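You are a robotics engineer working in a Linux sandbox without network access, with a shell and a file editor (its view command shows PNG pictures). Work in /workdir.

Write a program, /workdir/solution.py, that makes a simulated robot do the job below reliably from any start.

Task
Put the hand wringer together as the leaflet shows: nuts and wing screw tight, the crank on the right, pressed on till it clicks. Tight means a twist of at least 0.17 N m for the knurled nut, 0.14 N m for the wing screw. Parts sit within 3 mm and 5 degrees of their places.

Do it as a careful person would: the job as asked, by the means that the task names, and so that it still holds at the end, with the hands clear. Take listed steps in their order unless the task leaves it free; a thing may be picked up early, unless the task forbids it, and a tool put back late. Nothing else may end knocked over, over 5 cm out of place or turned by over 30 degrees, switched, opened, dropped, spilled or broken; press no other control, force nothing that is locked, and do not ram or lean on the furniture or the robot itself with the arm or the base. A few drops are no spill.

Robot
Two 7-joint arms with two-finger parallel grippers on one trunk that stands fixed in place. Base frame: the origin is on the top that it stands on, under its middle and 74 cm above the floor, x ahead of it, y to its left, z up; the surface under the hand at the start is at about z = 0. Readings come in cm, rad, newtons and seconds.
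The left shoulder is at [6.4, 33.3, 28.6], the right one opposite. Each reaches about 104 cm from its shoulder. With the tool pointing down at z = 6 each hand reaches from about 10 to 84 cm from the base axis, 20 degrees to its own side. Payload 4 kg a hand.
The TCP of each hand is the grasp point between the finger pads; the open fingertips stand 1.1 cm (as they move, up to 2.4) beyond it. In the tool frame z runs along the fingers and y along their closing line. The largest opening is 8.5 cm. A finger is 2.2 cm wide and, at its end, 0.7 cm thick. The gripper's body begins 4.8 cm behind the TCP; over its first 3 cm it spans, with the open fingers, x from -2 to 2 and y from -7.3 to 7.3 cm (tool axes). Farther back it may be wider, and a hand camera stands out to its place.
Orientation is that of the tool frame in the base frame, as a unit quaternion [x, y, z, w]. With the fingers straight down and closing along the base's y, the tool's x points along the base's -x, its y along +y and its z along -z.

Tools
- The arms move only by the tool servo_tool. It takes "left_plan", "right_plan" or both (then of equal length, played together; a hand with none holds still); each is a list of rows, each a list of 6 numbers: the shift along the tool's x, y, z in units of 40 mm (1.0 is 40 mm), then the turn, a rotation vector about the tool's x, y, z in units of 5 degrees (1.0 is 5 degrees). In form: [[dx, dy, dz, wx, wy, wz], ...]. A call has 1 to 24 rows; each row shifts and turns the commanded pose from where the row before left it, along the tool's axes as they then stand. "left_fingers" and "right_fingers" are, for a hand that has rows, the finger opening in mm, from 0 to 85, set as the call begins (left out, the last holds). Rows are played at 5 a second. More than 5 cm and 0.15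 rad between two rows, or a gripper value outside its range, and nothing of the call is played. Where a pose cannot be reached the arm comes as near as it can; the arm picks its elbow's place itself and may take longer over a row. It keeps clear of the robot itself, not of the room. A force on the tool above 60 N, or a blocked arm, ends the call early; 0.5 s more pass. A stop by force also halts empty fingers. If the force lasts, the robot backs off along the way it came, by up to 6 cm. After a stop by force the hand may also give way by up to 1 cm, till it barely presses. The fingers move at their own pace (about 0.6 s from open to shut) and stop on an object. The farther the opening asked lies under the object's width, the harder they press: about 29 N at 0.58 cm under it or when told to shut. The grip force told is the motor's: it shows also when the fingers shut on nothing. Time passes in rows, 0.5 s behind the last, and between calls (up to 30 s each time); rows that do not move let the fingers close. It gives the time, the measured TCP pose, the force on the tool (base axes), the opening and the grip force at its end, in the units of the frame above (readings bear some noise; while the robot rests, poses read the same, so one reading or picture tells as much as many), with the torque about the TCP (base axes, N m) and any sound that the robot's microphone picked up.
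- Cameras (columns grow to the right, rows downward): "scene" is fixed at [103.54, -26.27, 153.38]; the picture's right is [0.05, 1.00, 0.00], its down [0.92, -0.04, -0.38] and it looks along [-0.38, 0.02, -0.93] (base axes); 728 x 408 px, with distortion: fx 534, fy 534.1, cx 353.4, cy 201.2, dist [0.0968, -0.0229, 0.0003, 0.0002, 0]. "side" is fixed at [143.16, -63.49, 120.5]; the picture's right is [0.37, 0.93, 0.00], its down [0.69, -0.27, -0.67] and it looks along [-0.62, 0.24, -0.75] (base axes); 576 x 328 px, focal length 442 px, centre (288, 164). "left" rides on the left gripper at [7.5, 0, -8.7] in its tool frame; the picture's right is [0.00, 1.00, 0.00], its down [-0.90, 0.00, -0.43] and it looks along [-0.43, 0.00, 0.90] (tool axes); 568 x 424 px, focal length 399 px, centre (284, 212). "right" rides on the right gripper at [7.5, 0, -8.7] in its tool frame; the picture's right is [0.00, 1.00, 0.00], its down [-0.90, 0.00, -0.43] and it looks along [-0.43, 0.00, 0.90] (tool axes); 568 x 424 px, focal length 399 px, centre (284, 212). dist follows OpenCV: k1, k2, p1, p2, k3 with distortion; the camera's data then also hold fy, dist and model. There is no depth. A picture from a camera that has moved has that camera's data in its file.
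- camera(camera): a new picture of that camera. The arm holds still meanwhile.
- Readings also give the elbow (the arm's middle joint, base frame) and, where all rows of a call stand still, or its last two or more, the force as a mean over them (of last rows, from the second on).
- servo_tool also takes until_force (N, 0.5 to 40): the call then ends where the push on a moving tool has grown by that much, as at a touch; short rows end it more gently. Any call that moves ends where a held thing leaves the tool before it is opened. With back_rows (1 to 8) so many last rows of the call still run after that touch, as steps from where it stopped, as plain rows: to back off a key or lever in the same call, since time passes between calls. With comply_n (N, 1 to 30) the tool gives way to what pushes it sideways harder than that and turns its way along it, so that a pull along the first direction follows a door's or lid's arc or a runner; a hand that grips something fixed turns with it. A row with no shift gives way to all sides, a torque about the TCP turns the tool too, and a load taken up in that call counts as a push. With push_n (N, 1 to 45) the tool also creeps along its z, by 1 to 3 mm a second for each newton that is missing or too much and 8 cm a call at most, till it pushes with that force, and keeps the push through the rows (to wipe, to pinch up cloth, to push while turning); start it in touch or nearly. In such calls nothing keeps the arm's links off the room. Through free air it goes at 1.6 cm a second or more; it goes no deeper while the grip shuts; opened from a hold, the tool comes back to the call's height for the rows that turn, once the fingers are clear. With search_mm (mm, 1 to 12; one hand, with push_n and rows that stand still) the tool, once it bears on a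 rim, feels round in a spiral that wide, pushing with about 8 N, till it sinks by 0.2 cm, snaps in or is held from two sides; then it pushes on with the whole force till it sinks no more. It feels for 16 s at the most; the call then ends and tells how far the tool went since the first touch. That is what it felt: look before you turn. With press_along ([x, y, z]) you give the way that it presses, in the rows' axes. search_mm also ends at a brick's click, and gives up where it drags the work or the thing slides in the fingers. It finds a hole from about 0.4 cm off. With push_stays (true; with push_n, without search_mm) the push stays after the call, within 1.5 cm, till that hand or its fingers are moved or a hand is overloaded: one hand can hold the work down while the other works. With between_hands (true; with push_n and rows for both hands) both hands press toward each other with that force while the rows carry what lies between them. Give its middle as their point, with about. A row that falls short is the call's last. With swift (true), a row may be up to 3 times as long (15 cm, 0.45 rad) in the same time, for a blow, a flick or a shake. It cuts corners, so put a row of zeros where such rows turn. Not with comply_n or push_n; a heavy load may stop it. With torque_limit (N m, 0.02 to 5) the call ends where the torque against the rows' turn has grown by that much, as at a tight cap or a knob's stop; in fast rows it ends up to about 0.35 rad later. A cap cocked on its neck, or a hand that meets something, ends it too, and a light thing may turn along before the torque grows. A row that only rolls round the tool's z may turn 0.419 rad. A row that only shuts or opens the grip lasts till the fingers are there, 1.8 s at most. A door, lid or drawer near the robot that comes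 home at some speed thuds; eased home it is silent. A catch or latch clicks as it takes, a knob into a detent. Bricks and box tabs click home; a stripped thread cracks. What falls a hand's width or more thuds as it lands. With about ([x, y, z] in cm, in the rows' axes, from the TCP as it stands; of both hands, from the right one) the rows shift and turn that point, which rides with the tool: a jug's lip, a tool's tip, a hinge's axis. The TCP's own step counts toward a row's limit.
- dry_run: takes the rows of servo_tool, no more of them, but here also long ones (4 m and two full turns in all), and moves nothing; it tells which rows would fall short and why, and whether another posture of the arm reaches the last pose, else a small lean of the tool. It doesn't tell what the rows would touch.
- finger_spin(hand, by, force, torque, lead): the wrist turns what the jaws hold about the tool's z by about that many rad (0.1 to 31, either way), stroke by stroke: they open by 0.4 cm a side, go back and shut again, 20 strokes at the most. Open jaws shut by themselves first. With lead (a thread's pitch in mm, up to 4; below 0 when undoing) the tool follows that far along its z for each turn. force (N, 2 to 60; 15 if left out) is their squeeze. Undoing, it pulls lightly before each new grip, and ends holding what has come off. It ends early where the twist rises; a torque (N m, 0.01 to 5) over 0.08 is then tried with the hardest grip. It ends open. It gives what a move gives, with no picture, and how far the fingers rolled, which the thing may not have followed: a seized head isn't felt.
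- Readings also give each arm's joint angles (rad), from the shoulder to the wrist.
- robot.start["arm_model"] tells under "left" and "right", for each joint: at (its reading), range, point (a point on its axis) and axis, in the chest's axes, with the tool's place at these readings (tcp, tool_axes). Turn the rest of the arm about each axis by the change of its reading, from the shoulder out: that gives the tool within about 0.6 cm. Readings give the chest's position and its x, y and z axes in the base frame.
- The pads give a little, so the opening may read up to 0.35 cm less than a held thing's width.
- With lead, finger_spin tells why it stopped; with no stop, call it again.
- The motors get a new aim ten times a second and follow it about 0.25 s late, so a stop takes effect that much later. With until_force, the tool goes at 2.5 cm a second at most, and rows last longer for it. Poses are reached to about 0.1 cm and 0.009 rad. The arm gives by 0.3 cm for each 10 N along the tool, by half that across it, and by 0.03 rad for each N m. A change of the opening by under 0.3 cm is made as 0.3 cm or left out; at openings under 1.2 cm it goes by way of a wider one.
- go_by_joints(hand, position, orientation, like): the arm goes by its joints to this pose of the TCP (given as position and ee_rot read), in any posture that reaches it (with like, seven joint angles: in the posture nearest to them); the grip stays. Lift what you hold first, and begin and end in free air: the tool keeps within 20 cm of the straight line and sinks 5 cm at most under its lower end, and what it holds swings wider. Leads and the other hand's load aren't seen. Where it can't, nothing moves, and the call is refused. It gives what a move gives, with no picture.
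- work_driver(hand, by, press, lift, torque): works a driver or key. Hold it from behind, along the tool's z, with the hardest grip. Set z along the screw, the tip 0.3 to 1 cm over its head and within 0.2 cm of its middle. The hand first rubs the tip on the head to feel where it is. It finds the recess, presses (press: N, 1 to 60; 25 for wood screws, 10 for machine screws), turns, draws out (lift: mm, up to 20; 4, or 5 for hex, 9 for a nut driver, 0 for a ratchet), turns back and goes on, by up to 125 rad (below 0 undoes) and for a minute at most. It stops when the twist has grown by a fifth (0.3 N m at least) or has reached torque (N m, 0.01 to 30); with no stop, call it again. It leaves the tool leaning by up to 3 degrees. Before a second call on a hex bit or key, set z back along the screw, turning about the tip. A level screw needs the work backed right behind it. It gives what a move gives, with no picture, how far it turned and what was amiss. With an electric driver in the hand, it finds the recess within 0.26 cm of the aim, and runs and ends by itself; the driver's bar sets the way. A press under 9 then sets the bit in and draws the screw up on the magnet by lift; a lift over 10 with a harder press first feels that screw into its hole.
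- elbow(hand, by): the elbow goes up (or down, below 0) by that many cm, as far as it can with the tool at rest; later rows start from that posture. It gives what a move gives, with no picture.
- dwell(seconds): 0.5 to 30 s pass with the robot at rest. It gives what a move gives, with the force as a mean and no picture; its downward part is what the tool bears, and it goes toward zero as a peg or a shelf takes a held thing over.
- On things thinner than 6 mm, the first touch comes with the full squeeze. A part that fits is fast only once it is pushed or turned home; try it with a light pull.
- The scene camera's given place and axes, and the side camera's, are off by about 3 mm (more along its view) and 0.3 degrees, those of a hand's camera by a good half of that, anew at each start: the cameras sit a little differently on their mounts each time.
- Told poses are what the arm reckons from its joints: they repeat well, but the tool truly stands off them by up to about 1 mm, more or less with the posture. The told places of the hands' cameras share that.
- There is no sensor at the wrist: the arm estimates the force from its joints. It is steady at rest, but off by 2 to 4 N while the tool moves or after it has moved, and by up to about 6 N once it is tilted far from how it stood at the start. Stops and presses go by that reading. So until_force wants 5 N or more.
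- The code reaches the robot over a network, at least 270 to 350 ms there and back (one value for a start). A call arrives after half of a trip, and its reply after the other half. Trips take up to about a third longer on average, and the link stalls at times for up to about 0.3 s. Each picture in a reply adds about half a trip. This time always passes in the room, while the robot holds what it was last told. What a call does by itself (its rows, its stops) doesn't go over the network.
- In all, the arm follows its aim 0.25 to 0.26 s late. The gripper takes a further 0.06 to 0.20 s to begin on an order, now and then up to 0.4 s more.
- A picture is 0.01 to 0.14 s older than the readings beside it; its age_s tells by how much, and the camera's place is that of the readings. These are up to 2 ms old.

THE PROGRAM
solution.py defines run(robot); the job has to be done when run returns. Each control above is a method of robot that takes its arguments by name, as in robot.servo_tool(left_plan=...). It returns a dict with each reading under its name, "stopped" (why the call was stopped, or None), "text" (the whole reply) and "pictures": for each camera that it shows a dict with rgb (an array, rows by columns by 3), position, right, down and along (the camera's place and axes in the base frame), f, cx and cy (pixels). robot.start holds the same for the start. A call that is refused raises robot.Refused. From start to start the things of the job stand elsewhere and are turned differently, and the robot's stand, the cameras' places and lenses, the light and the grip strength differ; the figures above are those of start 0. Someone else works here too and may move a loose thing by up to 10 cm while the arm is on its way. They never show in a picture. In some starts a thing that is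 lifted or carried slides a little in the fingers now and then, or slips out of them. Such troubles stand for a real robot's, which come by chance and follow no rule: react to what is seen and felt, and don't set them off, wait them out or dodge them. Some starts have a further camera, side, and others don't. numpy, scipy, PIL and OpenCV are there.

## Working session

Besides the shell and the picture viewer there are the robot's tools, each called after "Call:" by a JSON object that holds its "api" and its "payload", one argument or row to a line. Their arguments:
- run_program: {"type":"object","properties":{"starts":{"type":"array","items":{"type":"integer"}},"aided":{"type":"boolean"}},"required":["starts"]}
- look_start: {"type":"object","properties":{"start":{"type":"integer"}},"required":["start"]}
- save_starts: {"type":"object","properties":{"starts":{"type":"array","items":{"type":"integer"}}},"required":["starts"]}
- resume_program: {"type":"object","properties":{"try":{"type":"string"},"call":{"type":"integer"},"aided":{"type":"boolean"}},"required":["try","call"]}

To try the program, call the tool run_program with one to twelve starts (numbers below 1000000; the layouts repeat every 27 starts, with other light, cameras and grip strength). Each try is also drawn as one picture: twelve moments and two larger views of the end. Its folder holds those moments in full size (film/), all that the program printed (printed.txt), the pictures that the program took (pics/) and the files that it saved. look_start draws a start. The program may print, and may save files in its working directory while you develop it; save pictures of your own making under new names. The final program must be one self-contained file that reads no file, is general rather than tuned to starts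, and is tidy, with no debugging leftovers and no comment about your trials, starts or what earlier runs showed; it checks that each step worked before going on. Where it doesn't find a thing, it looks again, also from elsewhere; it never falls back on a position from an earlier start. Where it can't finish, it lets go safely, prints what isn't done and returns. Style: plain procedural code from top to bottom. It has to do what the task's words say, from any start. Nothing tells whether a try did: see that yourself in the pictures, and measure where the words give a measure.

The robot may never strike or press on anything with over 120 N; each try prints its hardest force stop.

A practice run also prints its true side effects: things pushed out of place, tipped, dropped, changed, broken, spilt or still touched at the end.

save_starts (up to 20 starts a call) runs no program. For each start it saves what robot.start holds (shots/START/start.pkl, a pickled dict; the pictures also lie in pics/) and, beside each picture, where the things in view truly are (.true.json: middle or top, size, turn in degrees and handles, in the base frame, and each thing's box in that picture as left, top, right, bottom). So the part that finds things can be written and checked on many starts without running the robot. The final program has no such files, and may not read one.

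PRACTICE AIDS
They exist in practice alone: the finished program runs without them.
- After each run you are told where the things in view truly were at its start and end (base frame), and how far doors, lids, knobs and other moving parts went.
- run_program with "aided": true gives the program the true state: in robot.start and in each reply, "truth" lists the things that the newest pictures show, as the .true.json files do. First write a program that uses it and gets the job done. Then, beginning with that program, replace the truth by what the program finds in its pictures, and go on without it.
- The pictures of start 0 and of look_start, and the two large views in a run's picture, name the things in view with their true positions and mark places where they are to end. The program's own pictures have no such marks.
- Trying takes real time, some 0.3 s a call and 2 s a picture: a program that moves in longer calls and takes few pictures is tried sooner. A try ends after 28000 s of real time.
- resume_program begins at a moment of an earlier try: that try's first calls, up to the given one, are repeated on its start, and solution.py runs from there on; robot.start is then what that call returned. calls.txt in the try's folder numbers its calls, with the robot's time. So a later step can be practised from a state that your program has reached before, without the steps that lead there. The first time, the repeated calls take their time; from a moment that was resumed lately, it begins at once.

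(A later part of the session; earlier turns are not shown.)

```bash
cd /workdir && cat src/f_*.py src/g_*.py
```

```text
# ---------------------------------------------------------------- choosing holds

UP = np.array([0., 0, 1])


def loose():
    return [thing for thing in W.things if not thing.fixed and thing.T is not None and thing.grip is None]


def alike(sort, T, turns=None):
    """The poses in which a part looks the same as in T."""
    return np.array([T @ turn(z=angle) for angle in np.arange(0, 360, 360 / (turns or sort.turns or 24))])


def standing_obstacles(thing):
    return bodies(thing) + [(TRUNK, np.eye(4))] + arm_bodies('left')[:3] + arm_bodies('right')[:3]


def effort(hand, T, back):
    """What it costs the hand to come to these tool poses from so far back; infinite where it cannot."""
    able = ((T[..., 2, 2] < -.45) & (T[..., 2, :] @ (10, 0, -8.2, 1) > 1)
            & (np.linalg.norm(T[..., :2, 3] - W.shoulder[hand][:2], axis=-1) < 79) & reaches(hand, T) & reaches(hand, pose(back) @ T))
    stretch = np.maximum(posture(hand, pose(back) @ T)[1][..., 0] - 70, 0)
    return np.where(able, twisted(hand, T) + 3 * (1 + T[..., 2, 2]) + (hand == 'left') / 4 + stretch, np.inf)


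def passes(T, way, distances, openings, others, margin):
    """Whether the hand has this much room at all those distances back from a pose, with each of the openings."""
    return all(clearance(pose(way * back) @ T, opening, others, enough=margin) >= margin
               for opening in openings for back in distances)


def jaw_room(T, wide, body, others, margin):
    """The opening, a little over the body's width, with which the hand can come down to the pose; or None."""
    return next((opening for opening in (wide + 1.4, wide + .8)
                 if passes(T, UP, (0, 1.5, 3, 5, 7), (opening, wide), others, margin)
                 and passes(T, UP, (0, 1, 2, 4), [opening], [body], .1)), None)


def plans(thing, start, goal):
    """The ways to take a thing from start to the goal in one hold, the better ones first."""
    holds, others, options, rooms = thing.sort.holds, standing_obstacles(thing), [], {}
    takes, ends = start @ thing.sort.poses, goal.poses[:, None] @ thing.sort.poses
    costs = np.array([hold.cost if hold.seats or not goal.seat else np.inf for hold in holds])
    turning = np.array([[apart(start, T)[1] * min(thing.sort.form.radius, 10) / 1500] for T in goal.poses])
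    for hand in HANDS:
        cost = costs + effort(hand, takes, 6 * UP) + effort(hand, ends, goal.hover * goal.way) + turning
        options += [(cost[i, k], hand, i, k) for i, k in np.argwhere(cost < np.inf)]
    for _, hand, i, k in sorted(options):
        wide, end = holds[k].width, tuple(ends[i, k].round(2).flat)
        if end not in rooms and rooms.get(k, True):
            rooms[end] = passes(ends[i, k], goal.way, np.linspace(goal.drop, goal.hover, 4), (wide + .8, wide), others, .12)
        if k not in rooms and rooms[end]:
            rooms[k] = jaw_room(takes[k], wide, (thing.sort.form, start), others, .3)
        if rooms.get(k) and rooms[end]:
            yield Record(thing=thing, hand=hand, hold=holds[k], target=goal.poses[i], goal=goal)


def places(thing, rests):
    """Goals on the table for a thing that rests so: with room round them, in reach of both hands, and near it."""
    form, others, chosen = thing.sort.form, standing_obstacles(thing), []
    spots = [W.frame.T @ shift(x, y) for x in np.arange(-40, 44, 3.) for y in np.arange(-18, 15, 3.)]
    spots = [spot for spot in spots if all(31 < np.linalg.norm((spot[:3, 3] - W.shoulder[hand])[:2]) < 68 for hand in HANDS)]
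    for spot in sorted(spots, key=lambda spot: apart(spot, thing.T)[0] / 15 - gap((PAD, spot), others, 7)):
        if len(chosen) < 6 and all(apart(spot, one)[0] > 8 for one in chosen):
            chosen.append(spot)
            for rest in rests:
                for yaw in range(0, 360 // (thing.sort.turns or 8) if rest[2, 2] > .99 else 360, 45):
                    T = spot @ turn(z=yaw) @ shift(*-apply(rest, form.middle)[:2]) @ rest
                    if gap((form, T), others, 1.5) >= 1.5 and apply(inv(W.frame.T) @ T, form.corners)[:, 1].min() > -24:
                        yield Record(poses=alike(thing.sort, T), way=UP, hover=3., drop=0., seat=False)


def as_it_lies(thing):
    return [thing.T] if apply(thing.T, thing.sort.form.corners)[:, 2].min() < .15 else []


def relays(thing, goal):
    """The first of several holds that bring a thing to the goal: it is set upright, or before that on its side."""
    goals = [goal]
    for rests in (thing.sort.rests[:1], thing.sort.rests[1:], as_it_lies(thing)):
        useful = (place for place in places(thing, rests) if any(any(plans(thing, place.poses[0], one)) for one in goals))
        layer = []
        for place in itertools.islice(useful, 10):
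            layer.append(place)
            yield from plans(thing, thing.T, place)
        goals = layer or goals


def clearings(thing):
    """Holds that take one of a thing's close neighbours out of the way."""
    gaps = [(gap(body_of(thing), [body_of(one)], 5), i) for i, one in enumerate(loose()) if one is not thing]
    for one in (loose()[i] for distance, i in sorted(gaps) if distance < 5):
        for place in itertools.islice(places(one, as_it_lies(one)), 6):
            yield from plans(one, one.T, place)


# ---------------------------------------------------------------- picking up and putting down

def rest(hand, rows=3, **options):
    return play(hand, [tool(hand)] * rows, **options)


def ease(hand, T, way=UP):
    """Comes to a pose closely, from just short of it: the arm does not follow the very shortest moves."""
    return play(hand, straight(tool(hand), pose(.5 * way) @ T, 2) + [pose(.25 * way) @ T, T])


def feel(hand, T, force=7, step=.45):
    """Moves to the pose, or till the hand meets something. Returns how far short it stopped."""
    short = np.inf
    for _ in range(4):
        play(hand, straight(tool(hand), T, step), until_force=force)
        before, short = short, apart(tool(hand), T)[0]
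        if short < .25 or short > before - .15:
            break
    return short


def push(hand, way, force, rows=10, **options):
    """Presses against the way with this force."""
    call('servo_tool', **{hand + '_plan': [[0] * 6] * rows}, push_n=force,
         press_along=(-way @ tool(hand)[:3, :3]).tolist(), **options)
    follow_load(hand)


def withdraw(hand, by=5):
    """Draws the hand back, upward or along its fingers, whichever leaves it more room."""
    others, ends = obstacles(hand), (shift(z=by) @ tool(hand), tool(hand) @ shift(z=-by))
    rooms = [sum(clearance(T, width(hand), others, enough=.3) for T in straight(tool(hand), end, by / 5.5)) for end in ends]
    move(hand, ends[np.argmax(rooms)], 1.2)


def in_hand(hand, views, tool_pose, trust=.16):
    """Refits the held thing, which counts as having slid only if that fits better by trust. Returns its support."""
    follow_load(hand)
    thing = W.held[hand]
    form, others, pivot = thing.sort.form, bodies(thing), tool_pose @ shift(z=tips_of(thing.width) - .6)
    slack = (.07, 0, .06, 0, .15, 0) if len(views) > 1 else (.05, 0, .015, 0, .03, 0)
    fits = [fit(form, pivot @ shift(x) @ inv(pivot) @ tool_pose @ thing.grip, views, slack, others, .25, pivot)
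            for x in ((0, -.3, .3) if form.radius > 8 and len(views) > 1 else (0,))]
    best = max(fits, key=lambda T: support(form, T, views, others, across=pivot[:3, 0])[0])
    score = steady = support(form, best, views, others)[0]
    for x, z, angle in [(0, 0, 0)] + list(itertools.product((-.5, .5), (0, .6), (-30 / form.radius, 30 / form.radius))):
        T = pivot @ shift(x, 0, z) @ turn(y=angle) @ inv(pivot) @ tool_pose @ thing.grip
        for reach in (.6, .25):
            T = fit(form, T, views, (.3, 0, .3, 0, 5, 0), others, reach, pivot)
        slid = support(form, T, views, others)[0]
        if slid > max(score, steady + trust):
            best, score = T, slid
        if score > .68:
            break
    log('  in hand', len(views), steady, score, steps_of(inv(pivot) @ best @ inv(thing.grip) @ inv(tool_pose) @ pivot).round(2)[[0, 2, 4]])
    thing.grip = inv(tool_pose) @ best
    thing.T = tool(hand) @ thing.grip
    return score


def pick(plan):
    """Takes a thing up in the planned hold. False if the hand cannot get there."""
    thing, hand, hold = plan.thing, plan.hand, plan.hold
    park(other_hand(hand))
    hover = shift(z=6) @ thing.T @ hold.T
    if not travel(hand, hover, OPEN if thing.sort.form.radius > 5 else min(OPEN, hold.width + 3.5), [thing.T @ hold.T]):
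        return False
    if not check_round(thing, picture(hand)):
        raise Mishap(f'something has been moved near the {thing.name}')
    goal = thing.T @ hold.T
    opening = jaw_room(goal, hold.width, body_of(thing), obstacles(hand, thing), .2)
    if not opening:
        W.missed.append((hand, hover))
        return False
    over = apply(thing.T, thing.sort.form.corners)[:, 2].max() + 1 - apply(goal, (0, 0, 2.4))[2]
    move(hand, shift(z=np.clip(over, 2.5, 5.5)) @ goal, 2, opening=opening)
    if feel(hand, goal) > .3:
        raise Mishap(f'the fingers met something over the {thing.name}')
    rest(hand, opening=max(hold.width - .7, 0))
    if abs(width(hand) - hold.width + .1) > .4:
        rest(hand, opening=opening)
        thing.astray = True
        raise Mishap(f'the fingers did not close on the {thing.name}')
    rise = max(4, backing(thing.sort, thing.T, UP, bodies(thing), .25, 12) + 1.5)
    thing.grip = twist(steps_of(inv(tool(hand)) @ goal) * (1, 0, 1, 0, 1, 0)) @ inv(hold.T)
    thing.width, thing.origin, W.held[hand] = hold.width, thing.T, thing
    if feel(hand, shift(z=rise) @ goal, 20) > 1:
        let_go(hand)
        thing.astray = True
        raise Mishap(f'the {thing.name} does not come up')
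    return True


def let_go(hand, wider=.8):
    thing, W.held[hand] = W.held[hand], None
    thing.grip = None
    rest(hand, opening=thing.width + wider)


def put_down(hand, targets=()):
    """Sets the held thing down: at one of the targets, where it came from, or on the table wherever there is room."""
    thing = W.held[hand]
    park(other_hand(hand))
    as_held = turn(z=-bearing_of(thing.T[:, 0])) @ pose(rotation=thing.T[:3, :3])
    rests = thing.sort.rests, [resting(thing.sort.form, *steps_of(as_held)[3:])]
    for target in itertools.chain(targets, [] if thing.askew else [thing.origin],
                                  (T for some in rests for place in places(thing, some) for T in place.poses)):
        goal, hover = target @ inv(thing.grip), max(3, backing(thing.sort, target, UP, bodies(thing), .4, 5) + 1)
        if (effort(hand, goal, hover * UP) < np.inf and gap((thing.sort.form, target), [body_of(one) for one in loose()]) > .1
                and passes(goal, UP, (.2, 2), (thing.width + 1.2, thing.width), obstacles(hand), .1)
                and travel(hand, shift(z=hover) @ goal, beyond=[goal])):
            break
    else:
        raise Stuck(f'there is no room to put the {thing.name} down')
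    in_hand(hand, [picture(hand)], tool(hand))
    goal = target @ inv(thing.grip)
    move(hand, shift(z=hover - 1.5) @ goal, 1.5)
    short = feel(hand, shift(z=-.3) @ goal, 5, .2)
    log('  put down', _loc(target), short)
    let_go(hand, 1.2)
    thing.T, thing.astray, thing.askew = target, short > .8, False
    withdraw(hand, 6)
    if thing.astray:
        raise Mishap(f'the {thing.name} has come down on something')


def fetch(name, goal):
    """Takes up a part of that name so that it can go to the goal, after setting it down elsewhere if need be."""
    for _ in range(25):
        things = sorted((thing for thing in loose() if thing.name == name), key=lambda thing: apart(thing.T, goal.poses[0])[0])
        plan = next(itertools.chain(*[plans(thing, thing.T, goal) for thing in things if not thing.askew],
                                    *[relays(thing, goal) for thing in things], *map(clearings, things)), None)
        if not plan:
            break
        log('plan' if plan.goal is goal else 'relay', plan.thing.name, plan.hand, plan.hold.cost, _loc(plan.thing.T @ plan.hold.T))
        if pick(plan):
            if plan.goal is goal:
                return plan
            put_down(plan.hand, [plan.target])
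    raise Stuck(f'the {name} cannot be taken up')
```

```bash
cd /workdir && cat src/h_*.py src/z_*.py; cat dev/x_a.py dev/hook.py
```

```text
# ---------------------------------------------------------------- putting parts in

def on_frame(camera):
    """A picture whose camera's place is corrected by how it shows the frame."""
    view = picture(camera)
    seen = W.frame.T
    for reach in (.5, .2):
        seen = fit(FRAME, seen, [view], (.12, .12, .12, .15, .15, .15), bodies(W.frame), reach, view.T)
    view.offset = W.frame.T @ inv(seen)
    log('  on frame', camera, np.round(support(FRAME, seen, [view], bodies(W.frame)), 2), steps_of(inv(W.frame.T @ shift(z=15)) @ seen @ shift(z=15)).round(2))
    view.T = view.offset @ view.T
    view.bodies = [(form, view.offset @ T) for form, T in view.bodies]
    return view


def backing(sort, T, way, others, room, most=16):
    """How far back along the way a part has to go from this pose before it has that much room for good."""
    return next((back for back in np.arange(most, 0, -.2) if gap((sort.form, pose(way * back) @ T), others, room) < room), 0)


def carry(hand, goal, end):
    """Brings the held part to the goal: low over the table to the frame's side, up, and slowly across."""
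    thing, others = W.held[hand], obstacles(hand)
    load, start = (thing.sort.form, thing.grip), tool(hand)[:3, 3] - goal[:3, 3]
    sink = max(0, apply(goal @ thing.grip, thing.sort.form.corners)[:, 2].min() - 5.5)
    room = clearance(goal, width(hand), others, load) - .1
    sides = [(W.frame.T @ turn(z=angle))[:3, 0] * distance for angle in range(0, 360, 45) for distance in range(7, 26, 3)]
    for side in sorted(sides, key=lambda side: np.linalg.norm(side) + .3 * np.linalg.norm((start - side)[:2])):
        high, low = pose(side) @ goal, pose(side - sink * UP) @ goal
        if (reaches(hand, low) and reaches(hand, high)
                and all(clearance(T, width(hand), others, load, 1.5) >= 1.5 for T in straight(high, low)[::-1])
                and all(clearance(T, width(hand), others, load) >= min(.8, room + .15 * apart(T, goal)[0])
                        for T in straight(high, goal, 1))
                and travel(hand, low, beyond=[high, goal, end])):
            move(hand, high, 2.8)
            if thing.sort.form.radius > 8:
                target = goal @ thing.grip
                in_hand(hand, [picture(hand)], tool(hand))
                goal = target @ inv(thing.grip)
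            if feel(hand, goal, 9) < .5:
                return True
            move(hand, high, 1.5)
            return False
    return travel(hand, goal, beyond=[end])


def watch(hand, seat, back):
    """Brings the other hand's camera to where it sees the held part and its seat. Returns the cameras that do."""
    thing, form = W.held[hand], W.held[hand].sort.form
    points = form.inner[np.abs(form.inner[:, 0]) >= .6 * form.high[0]] if form.radius > 8 else form.inner[:24]
    points = np.r_[apply(seat, points), apply(pose(back) @ seat, points)]
    swept = [hand_at(thing.width + 1, pose(by) @ seat @ inv(thing.grip)) for by in (0 * UP, 6 * UP)]
    if look(other_hand(hand), points, 26 + 1.1 * form.radius, [thing], (45, 58), [apply(tool(hand), CAMERA[:3, 3])], swept):
        return [hand, other_hand(hand)]
    return [hand]


def take_aim(hand, seat, cameras, trust):
    """Looks at the held part and the frame together. Returns the tool's pose that brings the part to its seat."""
    thing, views = W.held[hand], [on_frame(camera) for camera in cameras]
    if in_hand(hand, views, views[0].offset @ tool(hand), trust) < .35:
        raise Mishap(f'the {thing.name} lies askew in the fingers')
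    return inv(views[0].offset) @ seat @ inv(thing.grip)


def guide_in(name, seat, drop=0., axis=2, turns=None):
    """Fetches a part, brings it into its seat along that axis of its own, and lets go of it at most drop cm short.

    Returns the part and the cameras that have it in view."""
    sort, way = KINDS[name], seat[:3, axis]
    built = [body_of(thing) for thing in W.things if thing.fixed]
    entry = backing(sort, seat, way, built, .3) + .6
    hover = max(entry, backing(sort, seat, way, built, .9) + .3, (PIN_TOP + 1 - seat[2, 3]) * way[2])
    plan = fetch(name, Record(poses=alike(sort, seat, turns), way=way, hover=hover, drop=drop, seat=True))
    thing, hand, seat = plan.thing, plan.hand, plan.target
    goal = seat @ inv(thing.grip)
    if not carry(hand, pose(hover * way) @ goal, pose(drop * way) @ goal):
        W.missed.append((hand, pose(hover * way) @ goal))
        raise Mishap(f'there is no way to carry the {name} in this hold')
    cameras = watch(hand, seat, entry * way)
    log('  entry', entry, 'hover', hover, cameras)
    for trust in (.16, .1, .05):
        for back in (hover, entry, entry, entry):
            goal = take_aim(hand, seat, cameras, trust)
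            error = steps_of(inv(tool(hand) @ thing.grip) @ pose(back * way) @ goal @ thing.grip)
            off = np.linalg.norm(np.delete(error[:3], axis)) + np.radians(np.linalg.norm(error[3:])) * min(sort.form.radius, 6)
            log('  error', error.round(2), off)
            if off > .12:
                ease(hand, pose(back * way) @ goal, way)
            elif back == entry:
                break
            if back > entry and feel(hand, pose(entry * way) @ goal) > .3:
                break
        stop = next((back for back in np.arange(0, drop + .5, .15)
                     if passes(goal, way, [back], (thing.width + .8, thing.width), standing_obstacles(thing), .1)), None)
        if stop is None:
            break
        goal = pose(stop * way) @ goal
        if feel(hand, pose(-.15 * way) @ goal, 7, .3) > .38:
            push(hand, way, 8, 3, search_mm=4)
        short = (tool(hand) - goal)[:3, 3] @ way
        log('  stop', stop, 'short', short, (tool(hand) - goal)[:3, 3] @ W.frame.T[:3, :3])
        if short < .25:
            if stop and short < -.25:
                move(hand, pose(-short * way) @ tool(hand))
            let_go(hand)
            thing.T = seat
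            withdraw(hand)
            return thing, cameras
        move(hand, pose((hover - stop - short) * way) @ tool(hand), 1)
    raise Mishap(f'the {name} does not go in')


def sits(thing, seat, cameras, way=UP):
    """Whether a part shows in its seat, to these cameras as they stand or from better places."""
    form, others, eyes = thing.sort.form, bodies(thing), []
    seat = min(alike(thing.sort, seat), key=lambda T: apart(T, thing.T)[1])
    views = [on_frame(camera) for camera in cameras]
    for _ in range(3):
        T = fit(form, seat, views, (.08, .08, .06, .5, .5, .7), others, .25)
        score, in_view = support(form, T, views, others, across=way)
        short = max(support(form, pose(back * way) @ T, views, others, across=way)[0] for back in (.5, .8, 1.2))
        log('  sits', thing.name, score, in_view, 'short', short, _loc(T))
        _truth([thing.name])
        if in_view > .4 and score > max(.42, short + .1):
            thing.T = T
            return True
        if not look('right', apply(seat, form.inner), 17 + 1.5 * form.radius, [thing], (0, 20, 40, 55), eyes):
            break
        views.append(on_frame('right'))
        eyes.append(views[-1].T[:3, 3])
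    return False


def lying_at(name, seat, depth=.25):
    """The loose part of that name that is in the seat already, or up to depth short of it; if there is one."""
    for thing in loose():
        steps = [steps_of(inv(T) @ thing.T) for T in alike(thing.sort, seat, 24 if depth > .25 else None)]
        if thing.name == name and any(np.hypot(*step[:2]) < .35 and -.25 < step[2] < depth and np.linalg.norm(step[3:]) < 9
                                      for step in steps):
            return thing
    return None


def confirm(thing, seat, cameras=(), way=UP):
    if not sits(thing, seat, cameras, way):
        thing.astray = True
        raise Mishap(f'the {thing.name} does not sit in its place')


def put_in(name, seat, drop=0., on='frame'):
    """Lowers a part into its seat, which is given in the axes of the part that it goes on."""
    seat = named(on).T @ seat
    thing = lying_at(name, seat)
    if not thing:
        thing, cameras = guide_in(name, seat, drop)
        confirm(thing, seat, cameras)
    thing.fixed = True


# ---------------------------------------------------------------- threads

def come_over(thing, T, wide, opening, rolls):
    """Lowers an open hand round a part that is in its place, fingertips to the origin of T. Returns the hand."""
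    goals = [T @ turn(z=roll) @ DOWN @ shift(z=-tips_of(wide)) for roll in rolls]
    for cost, hand, k in sorted((effort(hand, goal, 6 * UP), hand, k) for hand in HANDS for k, goal in enumerate(goals)):
        goal = goals[k]
        if cost < np.inf and passes(goal, UP, (0, 3, 6), (opening, wide), standing_obstacles(thing), .1):
            park(other_hand(hand))
            if travel(hand, shift(z=6) @ goal, opening, [goal]):
                goal = inv(on_frame(hand).offset) @ goal
                ease(hand, shift(z=4.5) @ goal)
                if feel(hand, goal) < .3:
                    return hand
                thing.astray = True
                raise Mishap(f'the fingers met something over the {thing.name}')
    raise Stuck(f'the {thing.name} cannot be reached from above')


def spin(hand, angle, torque):
    """Turns what is between the fingers clockwise. True if the twist rose to the torque."""
    reply = call('finger_spin', hand=hand, by=float(np.radians(angle)), torque=torque, lead=1.2)
    if 'on nothing' in reply['text']:
        rest(hand, opening=6)
        raise Mishap('the fingers have lost what they were turning')
    return 'rose to the torque' in reply['text']


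def screw_nut(end):
    seat = W.frame.T @ shift(end * POST_X, end * STUD_Y, POST_TOP + 1.18)
    thing = lying_at('knurled nut', seat, 1.)
    if not thing:
        thing, cameras = guide_in('knurled nut', shift(z=.67) @ seat)
        confirm(thing, shift(z=.67) @ seat, cameras)
    hand = come_over(thing, shift(z=.5) @ seat, 2.46, 3.7, range(0, 360, 30))
    tight = any(spin(hand, 1700, .26) for _ in range(5))
    withdraw(hand)
    confirm(thing, seat, [hand])
    if not tight:
        raise Mishap('a nut does not get tight')
    thing.fixed = True


def screw_wings():
    """The last turn comes in short strokes, so that the jaws stay square to the wings."""
    seat = W.frame.T @ shift(z=POST_TOP + 2.03)
    thing = lying_at('wing screw', seat, 1.2)
    if not thing:
        thing, cameras = guide_in('wing screw', shift(z=.7) @ seat, 1.5, turns=24)
        confirm(thing, thing.T, cameras)
    hand = come_over(thing, thing.T @ shift(z=.4), 4.4, 5.6, ACROSS)
    thing.astray = True
    tight = any(spin(hand, 1700, .08) and any(spin(hand, 25, .22) for _ in range(4)) for _ in range(8))
    thing.T, thing.astray = seat @ turn(z=bearing_of((inv(seat) @ tool(hand))[:3, 1])), False
    withdraw(hand)
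    confirm(thing, thing.T, [hand])
    if not tight:
        raise Mishap('the wing screw does not get tight')
    thing.fixed = True


# ---------------------------------------------------------------- the boards and the crank

def point_at(thing, point, way, depth):
    """Brings the shut fingertips before a point of a thing that faces that way, with room to go depth further.

    Returns the hand, and the pose in which it touches the point."""
    tips, options = np.concatenate(mirrored([finger(0, .68, tips_of(0))], 'y')), []
    for side, lean, angle in itertools.product(range(0, 360, 15), (15, 30, 45, 60), (0, 180)):
        T = turn(z=side) @ turn(y=lean) @ turn(z=angle) @ DOWN
        if T[:3, 2] @ way < -.6:
            depths = apply(T, tips) @ way
            T = pose(point - apply(T, tips)[depths < depths.min() + .05].mean(0)) @ T
            options += [(effort(hand, T, 2 * way) + 4 * abs(T[:3, 1] @ way), hand, T) for hand in HANDS]
    for cost, hand, T in sorted(options, key=lambda option: option[0]):
        if cost < np.inf and passes(T, way, (-depth, 0, 2), [0], standing_obstacles(thing), .1):
            park(other_hand(hand))
            if travel(hand, pose(2 * way) @ T, 0, [T]):
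                T = inv(on_frame(hand).offset) @ T
                ease(hand, pose(1.5 * way) @ T, way)
                return hand, T
    raise Stuck(f'the {thing.name} cannot be reached for pressing')


def press(thing, point, way, forces):
    """Presses on a point of a thing against the way, harder and harder, till it clicks."""
    hand, T = point_at(thing, point, way, 1.)
    feel(hand, pose(-1.5 * way) @ T, 5, .3)
    for force in forces:
        push(hand, way, force)
        if W.clicked:
            break
    move(hand, pose(2 * way) @ T, 1)


def lay_board(side):
    """The hand would meet the bars, so the board comes leaning outward, and levels as it slides down its pins."""
    seat = W.frame.T @ shift(0, side * PIN_Y, 10.14)
    thing = lying_at('feed board', seat)
    if not thing:
        thing, cameras = guide_in('feed board', shift(z=PIN_TOP - 10.14) @ seat @ turn(x=-side * 21) @ shift(z=-.4))
        if not sits(thing, seat, cameras):
            press(thing, apply(thing.T, (0, 0, 1.1)), UP, [8])
            confirm(thing, seat)
    thing.fixed = True


def hang_crank(crank):
    """Takes the crank by its handle, which brings it plumb, and draws back the rollers that pressing has shoved aside."""
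    hand = come_over(crank, W.frame.T @ shift(20.7, 0, ROLLER_Z - 7.4) @ turn(y=12), 1.9, 7., (0, 180))
    rest(hand, 6, opening=1.9)
    rest(hand, opening=1.3)
    start, way = tool(hand), W.frame.T[:3, 0]
    for by in (.2, .24, .28, .32):
        if (tool(hand) - start)[:3, 3] @ way < .16:
            move(hand, pose(by * way) @ start)
    rest(hand, opening=4)
    withdraw(hand)
    return hand


def press_crank():
    """The crank comes swung a little to the front, where the hand has room for it."""
    seat, crank = W.frame.T @ shift(15., 0, ROLLER_Z) @ turn(x=-90), named('crank')
    way, step = seat[:3, 0], steps_of(inv(seat) @ crank.T)
    if np.hypot(*step[1:3]) > .35 or not -.6 < step[0] < 1.5:
        W.clicked = False
        guide_in('crank', pose(.7 * way) @ seat @ turn(x=-16), axis=0)
        crank.T = pose(.3 * way) @ seat @ turn(x=-8)
    press(crank, apply(crank.T, (2.61, 0, 0)), way, (15, 25, 35, 45))
    if not W.clicked:
        crank.astray = True
        raise Mishap('the crank does not click')
    hand, crank.T = hang_crank(crank), seat
    confirm(crank, seat, [hand], way)
    _truth(['long roller', 'short roller'])
    crank.fixed = True


# ---------------------------------------------------------------- the job

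def regroup():
    """After a mishap: sets down what the hands still hold, draws them clear and finds what has gone astray."""
    for hand in HANDS:
        if W.held[hand]:
            put_down(hand)
        elif clearance(tool(hand), width(hand), bodies(), enough=2.5) < 2.5:
            withdraw(hand)
    for thing in W.things:
        if thing.astray:
            find_again(thing, [])


def attempt(step, *arguments):
    W.missed, trouble = [], None
    for _ in range(12):
        try:
            if trouble:
                regroup()
            return step(*arguments)
        except (Mishap, W.robot.Refused) as mishap:
            log('MISHAP', mishap)
            trouble = mishap
    raise Stuck(trouble)


ENDS = (-1, 1)
STEPS = ([(put_in, 'drip pan', shift(z=5.48))]
         + [(put_in, 'bearing block', shift(end * POST_X, 0, 7.86), 4) for end in ENDS]
         + [(put_in, 'long roller', shift(z=ROLLER_Z)), (put_in, 'short roller', shift(z=13.35))]
         + [(put_in, 'pressure block', shift(end * POST_X, 0, 13.78), 2.5) for end in ENDS]
         + [(put_in, 'spring', shift(end * POST_X, 0, 15.56), .6) for end in ENDS]
         + [(put_in, 'pressure bar', shift(z=17.76)), (put_in, 'thrust pad', shift(z=.9), 0., 'pressure bar'),
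            (put_in, 'top bar', shift(z=POST_TOP))]
         + [(screw_nut, end) for end in ENDS] + [(screw_wings,)] + [(lay_board, side) for side in ENDS] + [(press_crank,)])


def clear_away(hand):
    """Leaves the hand empty and away from the work."""
    try:
        if W.held[hand]:
            put_down(hand)
    except (Stuck, Mishap):
        if W.held[hand]:
            feel(hand, shift(z=-tool(hand)[2, 3]) @ tool(hand), 6)
            let_go(hand)
    if clearance(tool(hand), width(hand), bodies(), enough=2.5) < 2.5:
        withdraw(hand)
    park(hand)


def run(robot):
    begin(robot)
    try:
        survey()
        for step in STEPS:
            attempt(*step)
        print('The wringer is put together.')
    except (Stuck, robot.Refused) as trouble:
        print(f'Stopped: {trouble}. Not in place:', ', '.join(thing.name for thing in W.things if not thing.fixed) or 'all parts')
    for hand in sorted(HANDS, key=lambda hand: not W.held[hand]) if W.frame else ():
        try:
            clear_away(hand)
        except (Stuck, Mishap, robot.Refused) as trouble:
            print(f'The {hand} hand stays where it is: {trouble}.')
def _main(robot):
    import json
    cfg = json.load(open('/workdir/dev/cfg.json'))
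    if robot.start['clock'] > 0:
        _restore(robot, f"/workdir/runs/{cfg['resume']}")
    else:
        begin(robot)
        survey()
        W.step = 0
    while W.step < min(len(STEPS), cfg.get('until', 99)):
        pickle.dump(_state(), open(f's{W.step}.pkl', 'wb'))
        log('=====', W.step, *STEPS[W.step][1:2], 'call', _n[0], 'clock', W.reply['clock'], f'cpu {time.process_time():.0f} wall {time.time() - _t0:.0f}')
        attempt(*STEPS[W.step])
        W.step += 1
    pickle.dump(_state(), open(f's{W.step}.pkl', 'wb'))
    log('===== end', W.step, 'call', _n[0])
    for hand in HANDS: clear_away(hand)
    picture('scene'); _final()
def run(robot):
    import traceback
    try: _main(robot)
    except Exception as e:
        log('CRASH', ''.join(traceback.format_exc().splitlines(True)[-9:])); print(getattr(W, 'step', None), repr(e)[:100])

def _final():
    for t in W.reply.get('truth', []):
        log('END', t['name'], apply(inv(W.frame.T), t['centre']).round(2), t['tilt'], t['yaw'])
import json as _json
_cfg = _json.load(open('/workdir/dev/cfg.json'))
if _cfg.get('drop'):
    _rng = np.random.default_rng(int(time.time() * 1000) % 10**9)
    _drop = dict(rows=None, done=set())
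    _pick, _play = pick, play
    def pick(plan):
        key = id(plan.thing)
        first = key not in _drop['done'] and plan.thing.name not in _cfg.get('spare', [])
        _drop['rows'] = _rng.integers(3, _cfg.get('rows', 45)) if first and _rng.uniform() < _cfg['drop'] else None
        _drop['done'].add(key)
        return _pick(plan)
    def play(hand, path, opening=None, **options):
        thing = W.held[hand]
        if thing and _drop['rows'] is not None:
            if len(path) >= _drop['rows']:
                _play(hand, path[:_drop['rows']], opening, **options)
                _drop['rows'] = None
                log('INJECT', thing.name, apply(inv(W.frame.T), middle_of(thing)).round(1))
                call('servo_tool', **{hand + '_plan': [[0] * 6] * 3, hand + '_fingers': min(85, thing.width * 10 + 4)})
                thing.grip, thing.astray, W.held[hand] = None, True, None
                raise Mishap(f'the {thing.name} has slipped out of the fingers')
            _drop['rows'] -= len(path)
        return _play(hand, path, opening, **options)


# ======== dev hook
import sys, os, time, pickle
sys.path.insert(0, '/workdir/dev')
import dv as _dv
_me = sys.modules.get(__name__) or Record(**globals())
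_log = open('log.txt', 'w', buffering=1)
_n = [0]
_t0 = time.time()
def log(*a):
    print(*[round(float(x), 2) if isinstance(x, (float, np.floating)) else x for x in a], file=_log)
def _loc(T):
    return _dv.fmt(inv(W.frame.T) @ T) if W.frame is not None and W.frame.T is not None else _dv.fmt(T)
class _Spy:
    def __init__(s, robot): s._r = robot
    def __getattr__(s, k):
        f = getattr(s._r, k)
        if k in ('start', 'Refused'): return f
        def g(**a):
            _n[0] += 1
            short = {x: (len(y) if x.endswith('_plan') else y) for x, y in a.items() if x not in ('position', 'orientation', 'like')}
            try: r = f(**a)
            except s._r.Refused as e:
                log(f'#{_n[0]} {k} {short} REFUSED {e}'); raise
            extra = ' | '.join(l for l in r['text'].split('\n') if not l.startswith(('clock', 'left_', 'right_', 'chest')) and 'joints allow' not in l)
            h = a.get('hand') or ('left' if 'left_plan' in a else 'right' if 'right_plan' in a else None)
            if k == "camera": pass
            elif k == "dry_run":
                if 'fall short' in r['text']: log(f'#{_n[0]} dry {extra[:330]}')
            elif h:
                T = pose(r[h + '_position'], Rotation.from_quat(r[h + '_ee_rot']).as_matrix())
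                log(f"#{_n[0]} {r['clock']} {k} {short} {_loc(T)} F{r[h + '_ft_force']} w{r[h + '_width']} g{r[h + '_finger_force']} {extra}")
            else: log(f'#{_n[0]} {k} {short} [{time.time() - _t0:.0f}s] {extra if k != "camera" else ""}')
            return r
        return g
_begin = begin
def begin(robot):
    _begin(_Spy(robot))
_picture = picture
def picture(camera):
    v = _picture(camera); v.n = _n[0]; print(f'p{v.n}', end='', file=_log)
    shot = W.reply['pictures'][camera]
    _truth()
    pickle.dump(dict(reply={k: x for k, x in W.reply.items() if k != 'pictures'}, shot={k: x for k, x in shot.items() if k != 'rgb'}, state=_state(), camera=camera), open(f'v{v.n:03d}.pkl', 'wb'))
    return v
def _state():
    return dict(n=_n[0], shoulder=W.shoulder, mount=W.mount, model=W.model, lens=W.lens,
                extra={k: x for k, x in vars(W).items() if k not in ('robot', 'reply', 'shoulder', 'mount', 'model', 'lens', 'things', 'held', 'frame')},
                things=[{k: x for k, x in vars(t).items() if k != 'sort'} for t in W.things],
                held={h: next((i for i, t in enumerate(W.things) if t is W.held[h]), None) for h in HANDS})
def _restore(robot, path):
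    s = pickle.load(open(path, 'rb')); s = s.get('state', s)
    W.robot, W.reply = _Spy(robot), robot.start; _n[0] = s['n']
    for k in ('shoulder', 'mount', 'model', 'lens'): setattr(W, k, s[k])
    for k, x in s['extra'].items(): setattr(W, k, x)
    W.things = [Record(sort=KINDS[t['name']], **{'askew': False, 'origin': None, **t}) for t in s['things']]
    W.held = {h: None if i is None else W.things[i] for h, i in s['held'].items()}
    W.frame = next(t for t in W.things if t.name == 'frame')

_NAMES = {'coil spring': 'spring', 'hand crank': 'crank'}
def _truth(names=None):
    """logs truth minus belief for held things (frame axes)"""
    if not W.reply.get('truth') or W.frame is None or W.frame.T is None: return
    for thing in W.things:
        if thing.T is not None and (thing.grip is not None or names and thing.name in names):
            same = [t for t in W.reply['truth'] if _NAMES.get(t['name'], t['name']) == thing.name]
            if same:
                t = min(same, key=lambda t: np.linalg.norm(np.array(t['centre']) - middle_of(thing)))
                d = W.frame.T[:3, :3].T @ (np.array(t['centre']) - middle_of(thing))
                log(' TRUE', thing.name, apply(inv(W.frame.T), t['centre']).round(2), 'off', d.round(2), 'tilt', t['tilt'], 'yaw', t['yaw'])
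```

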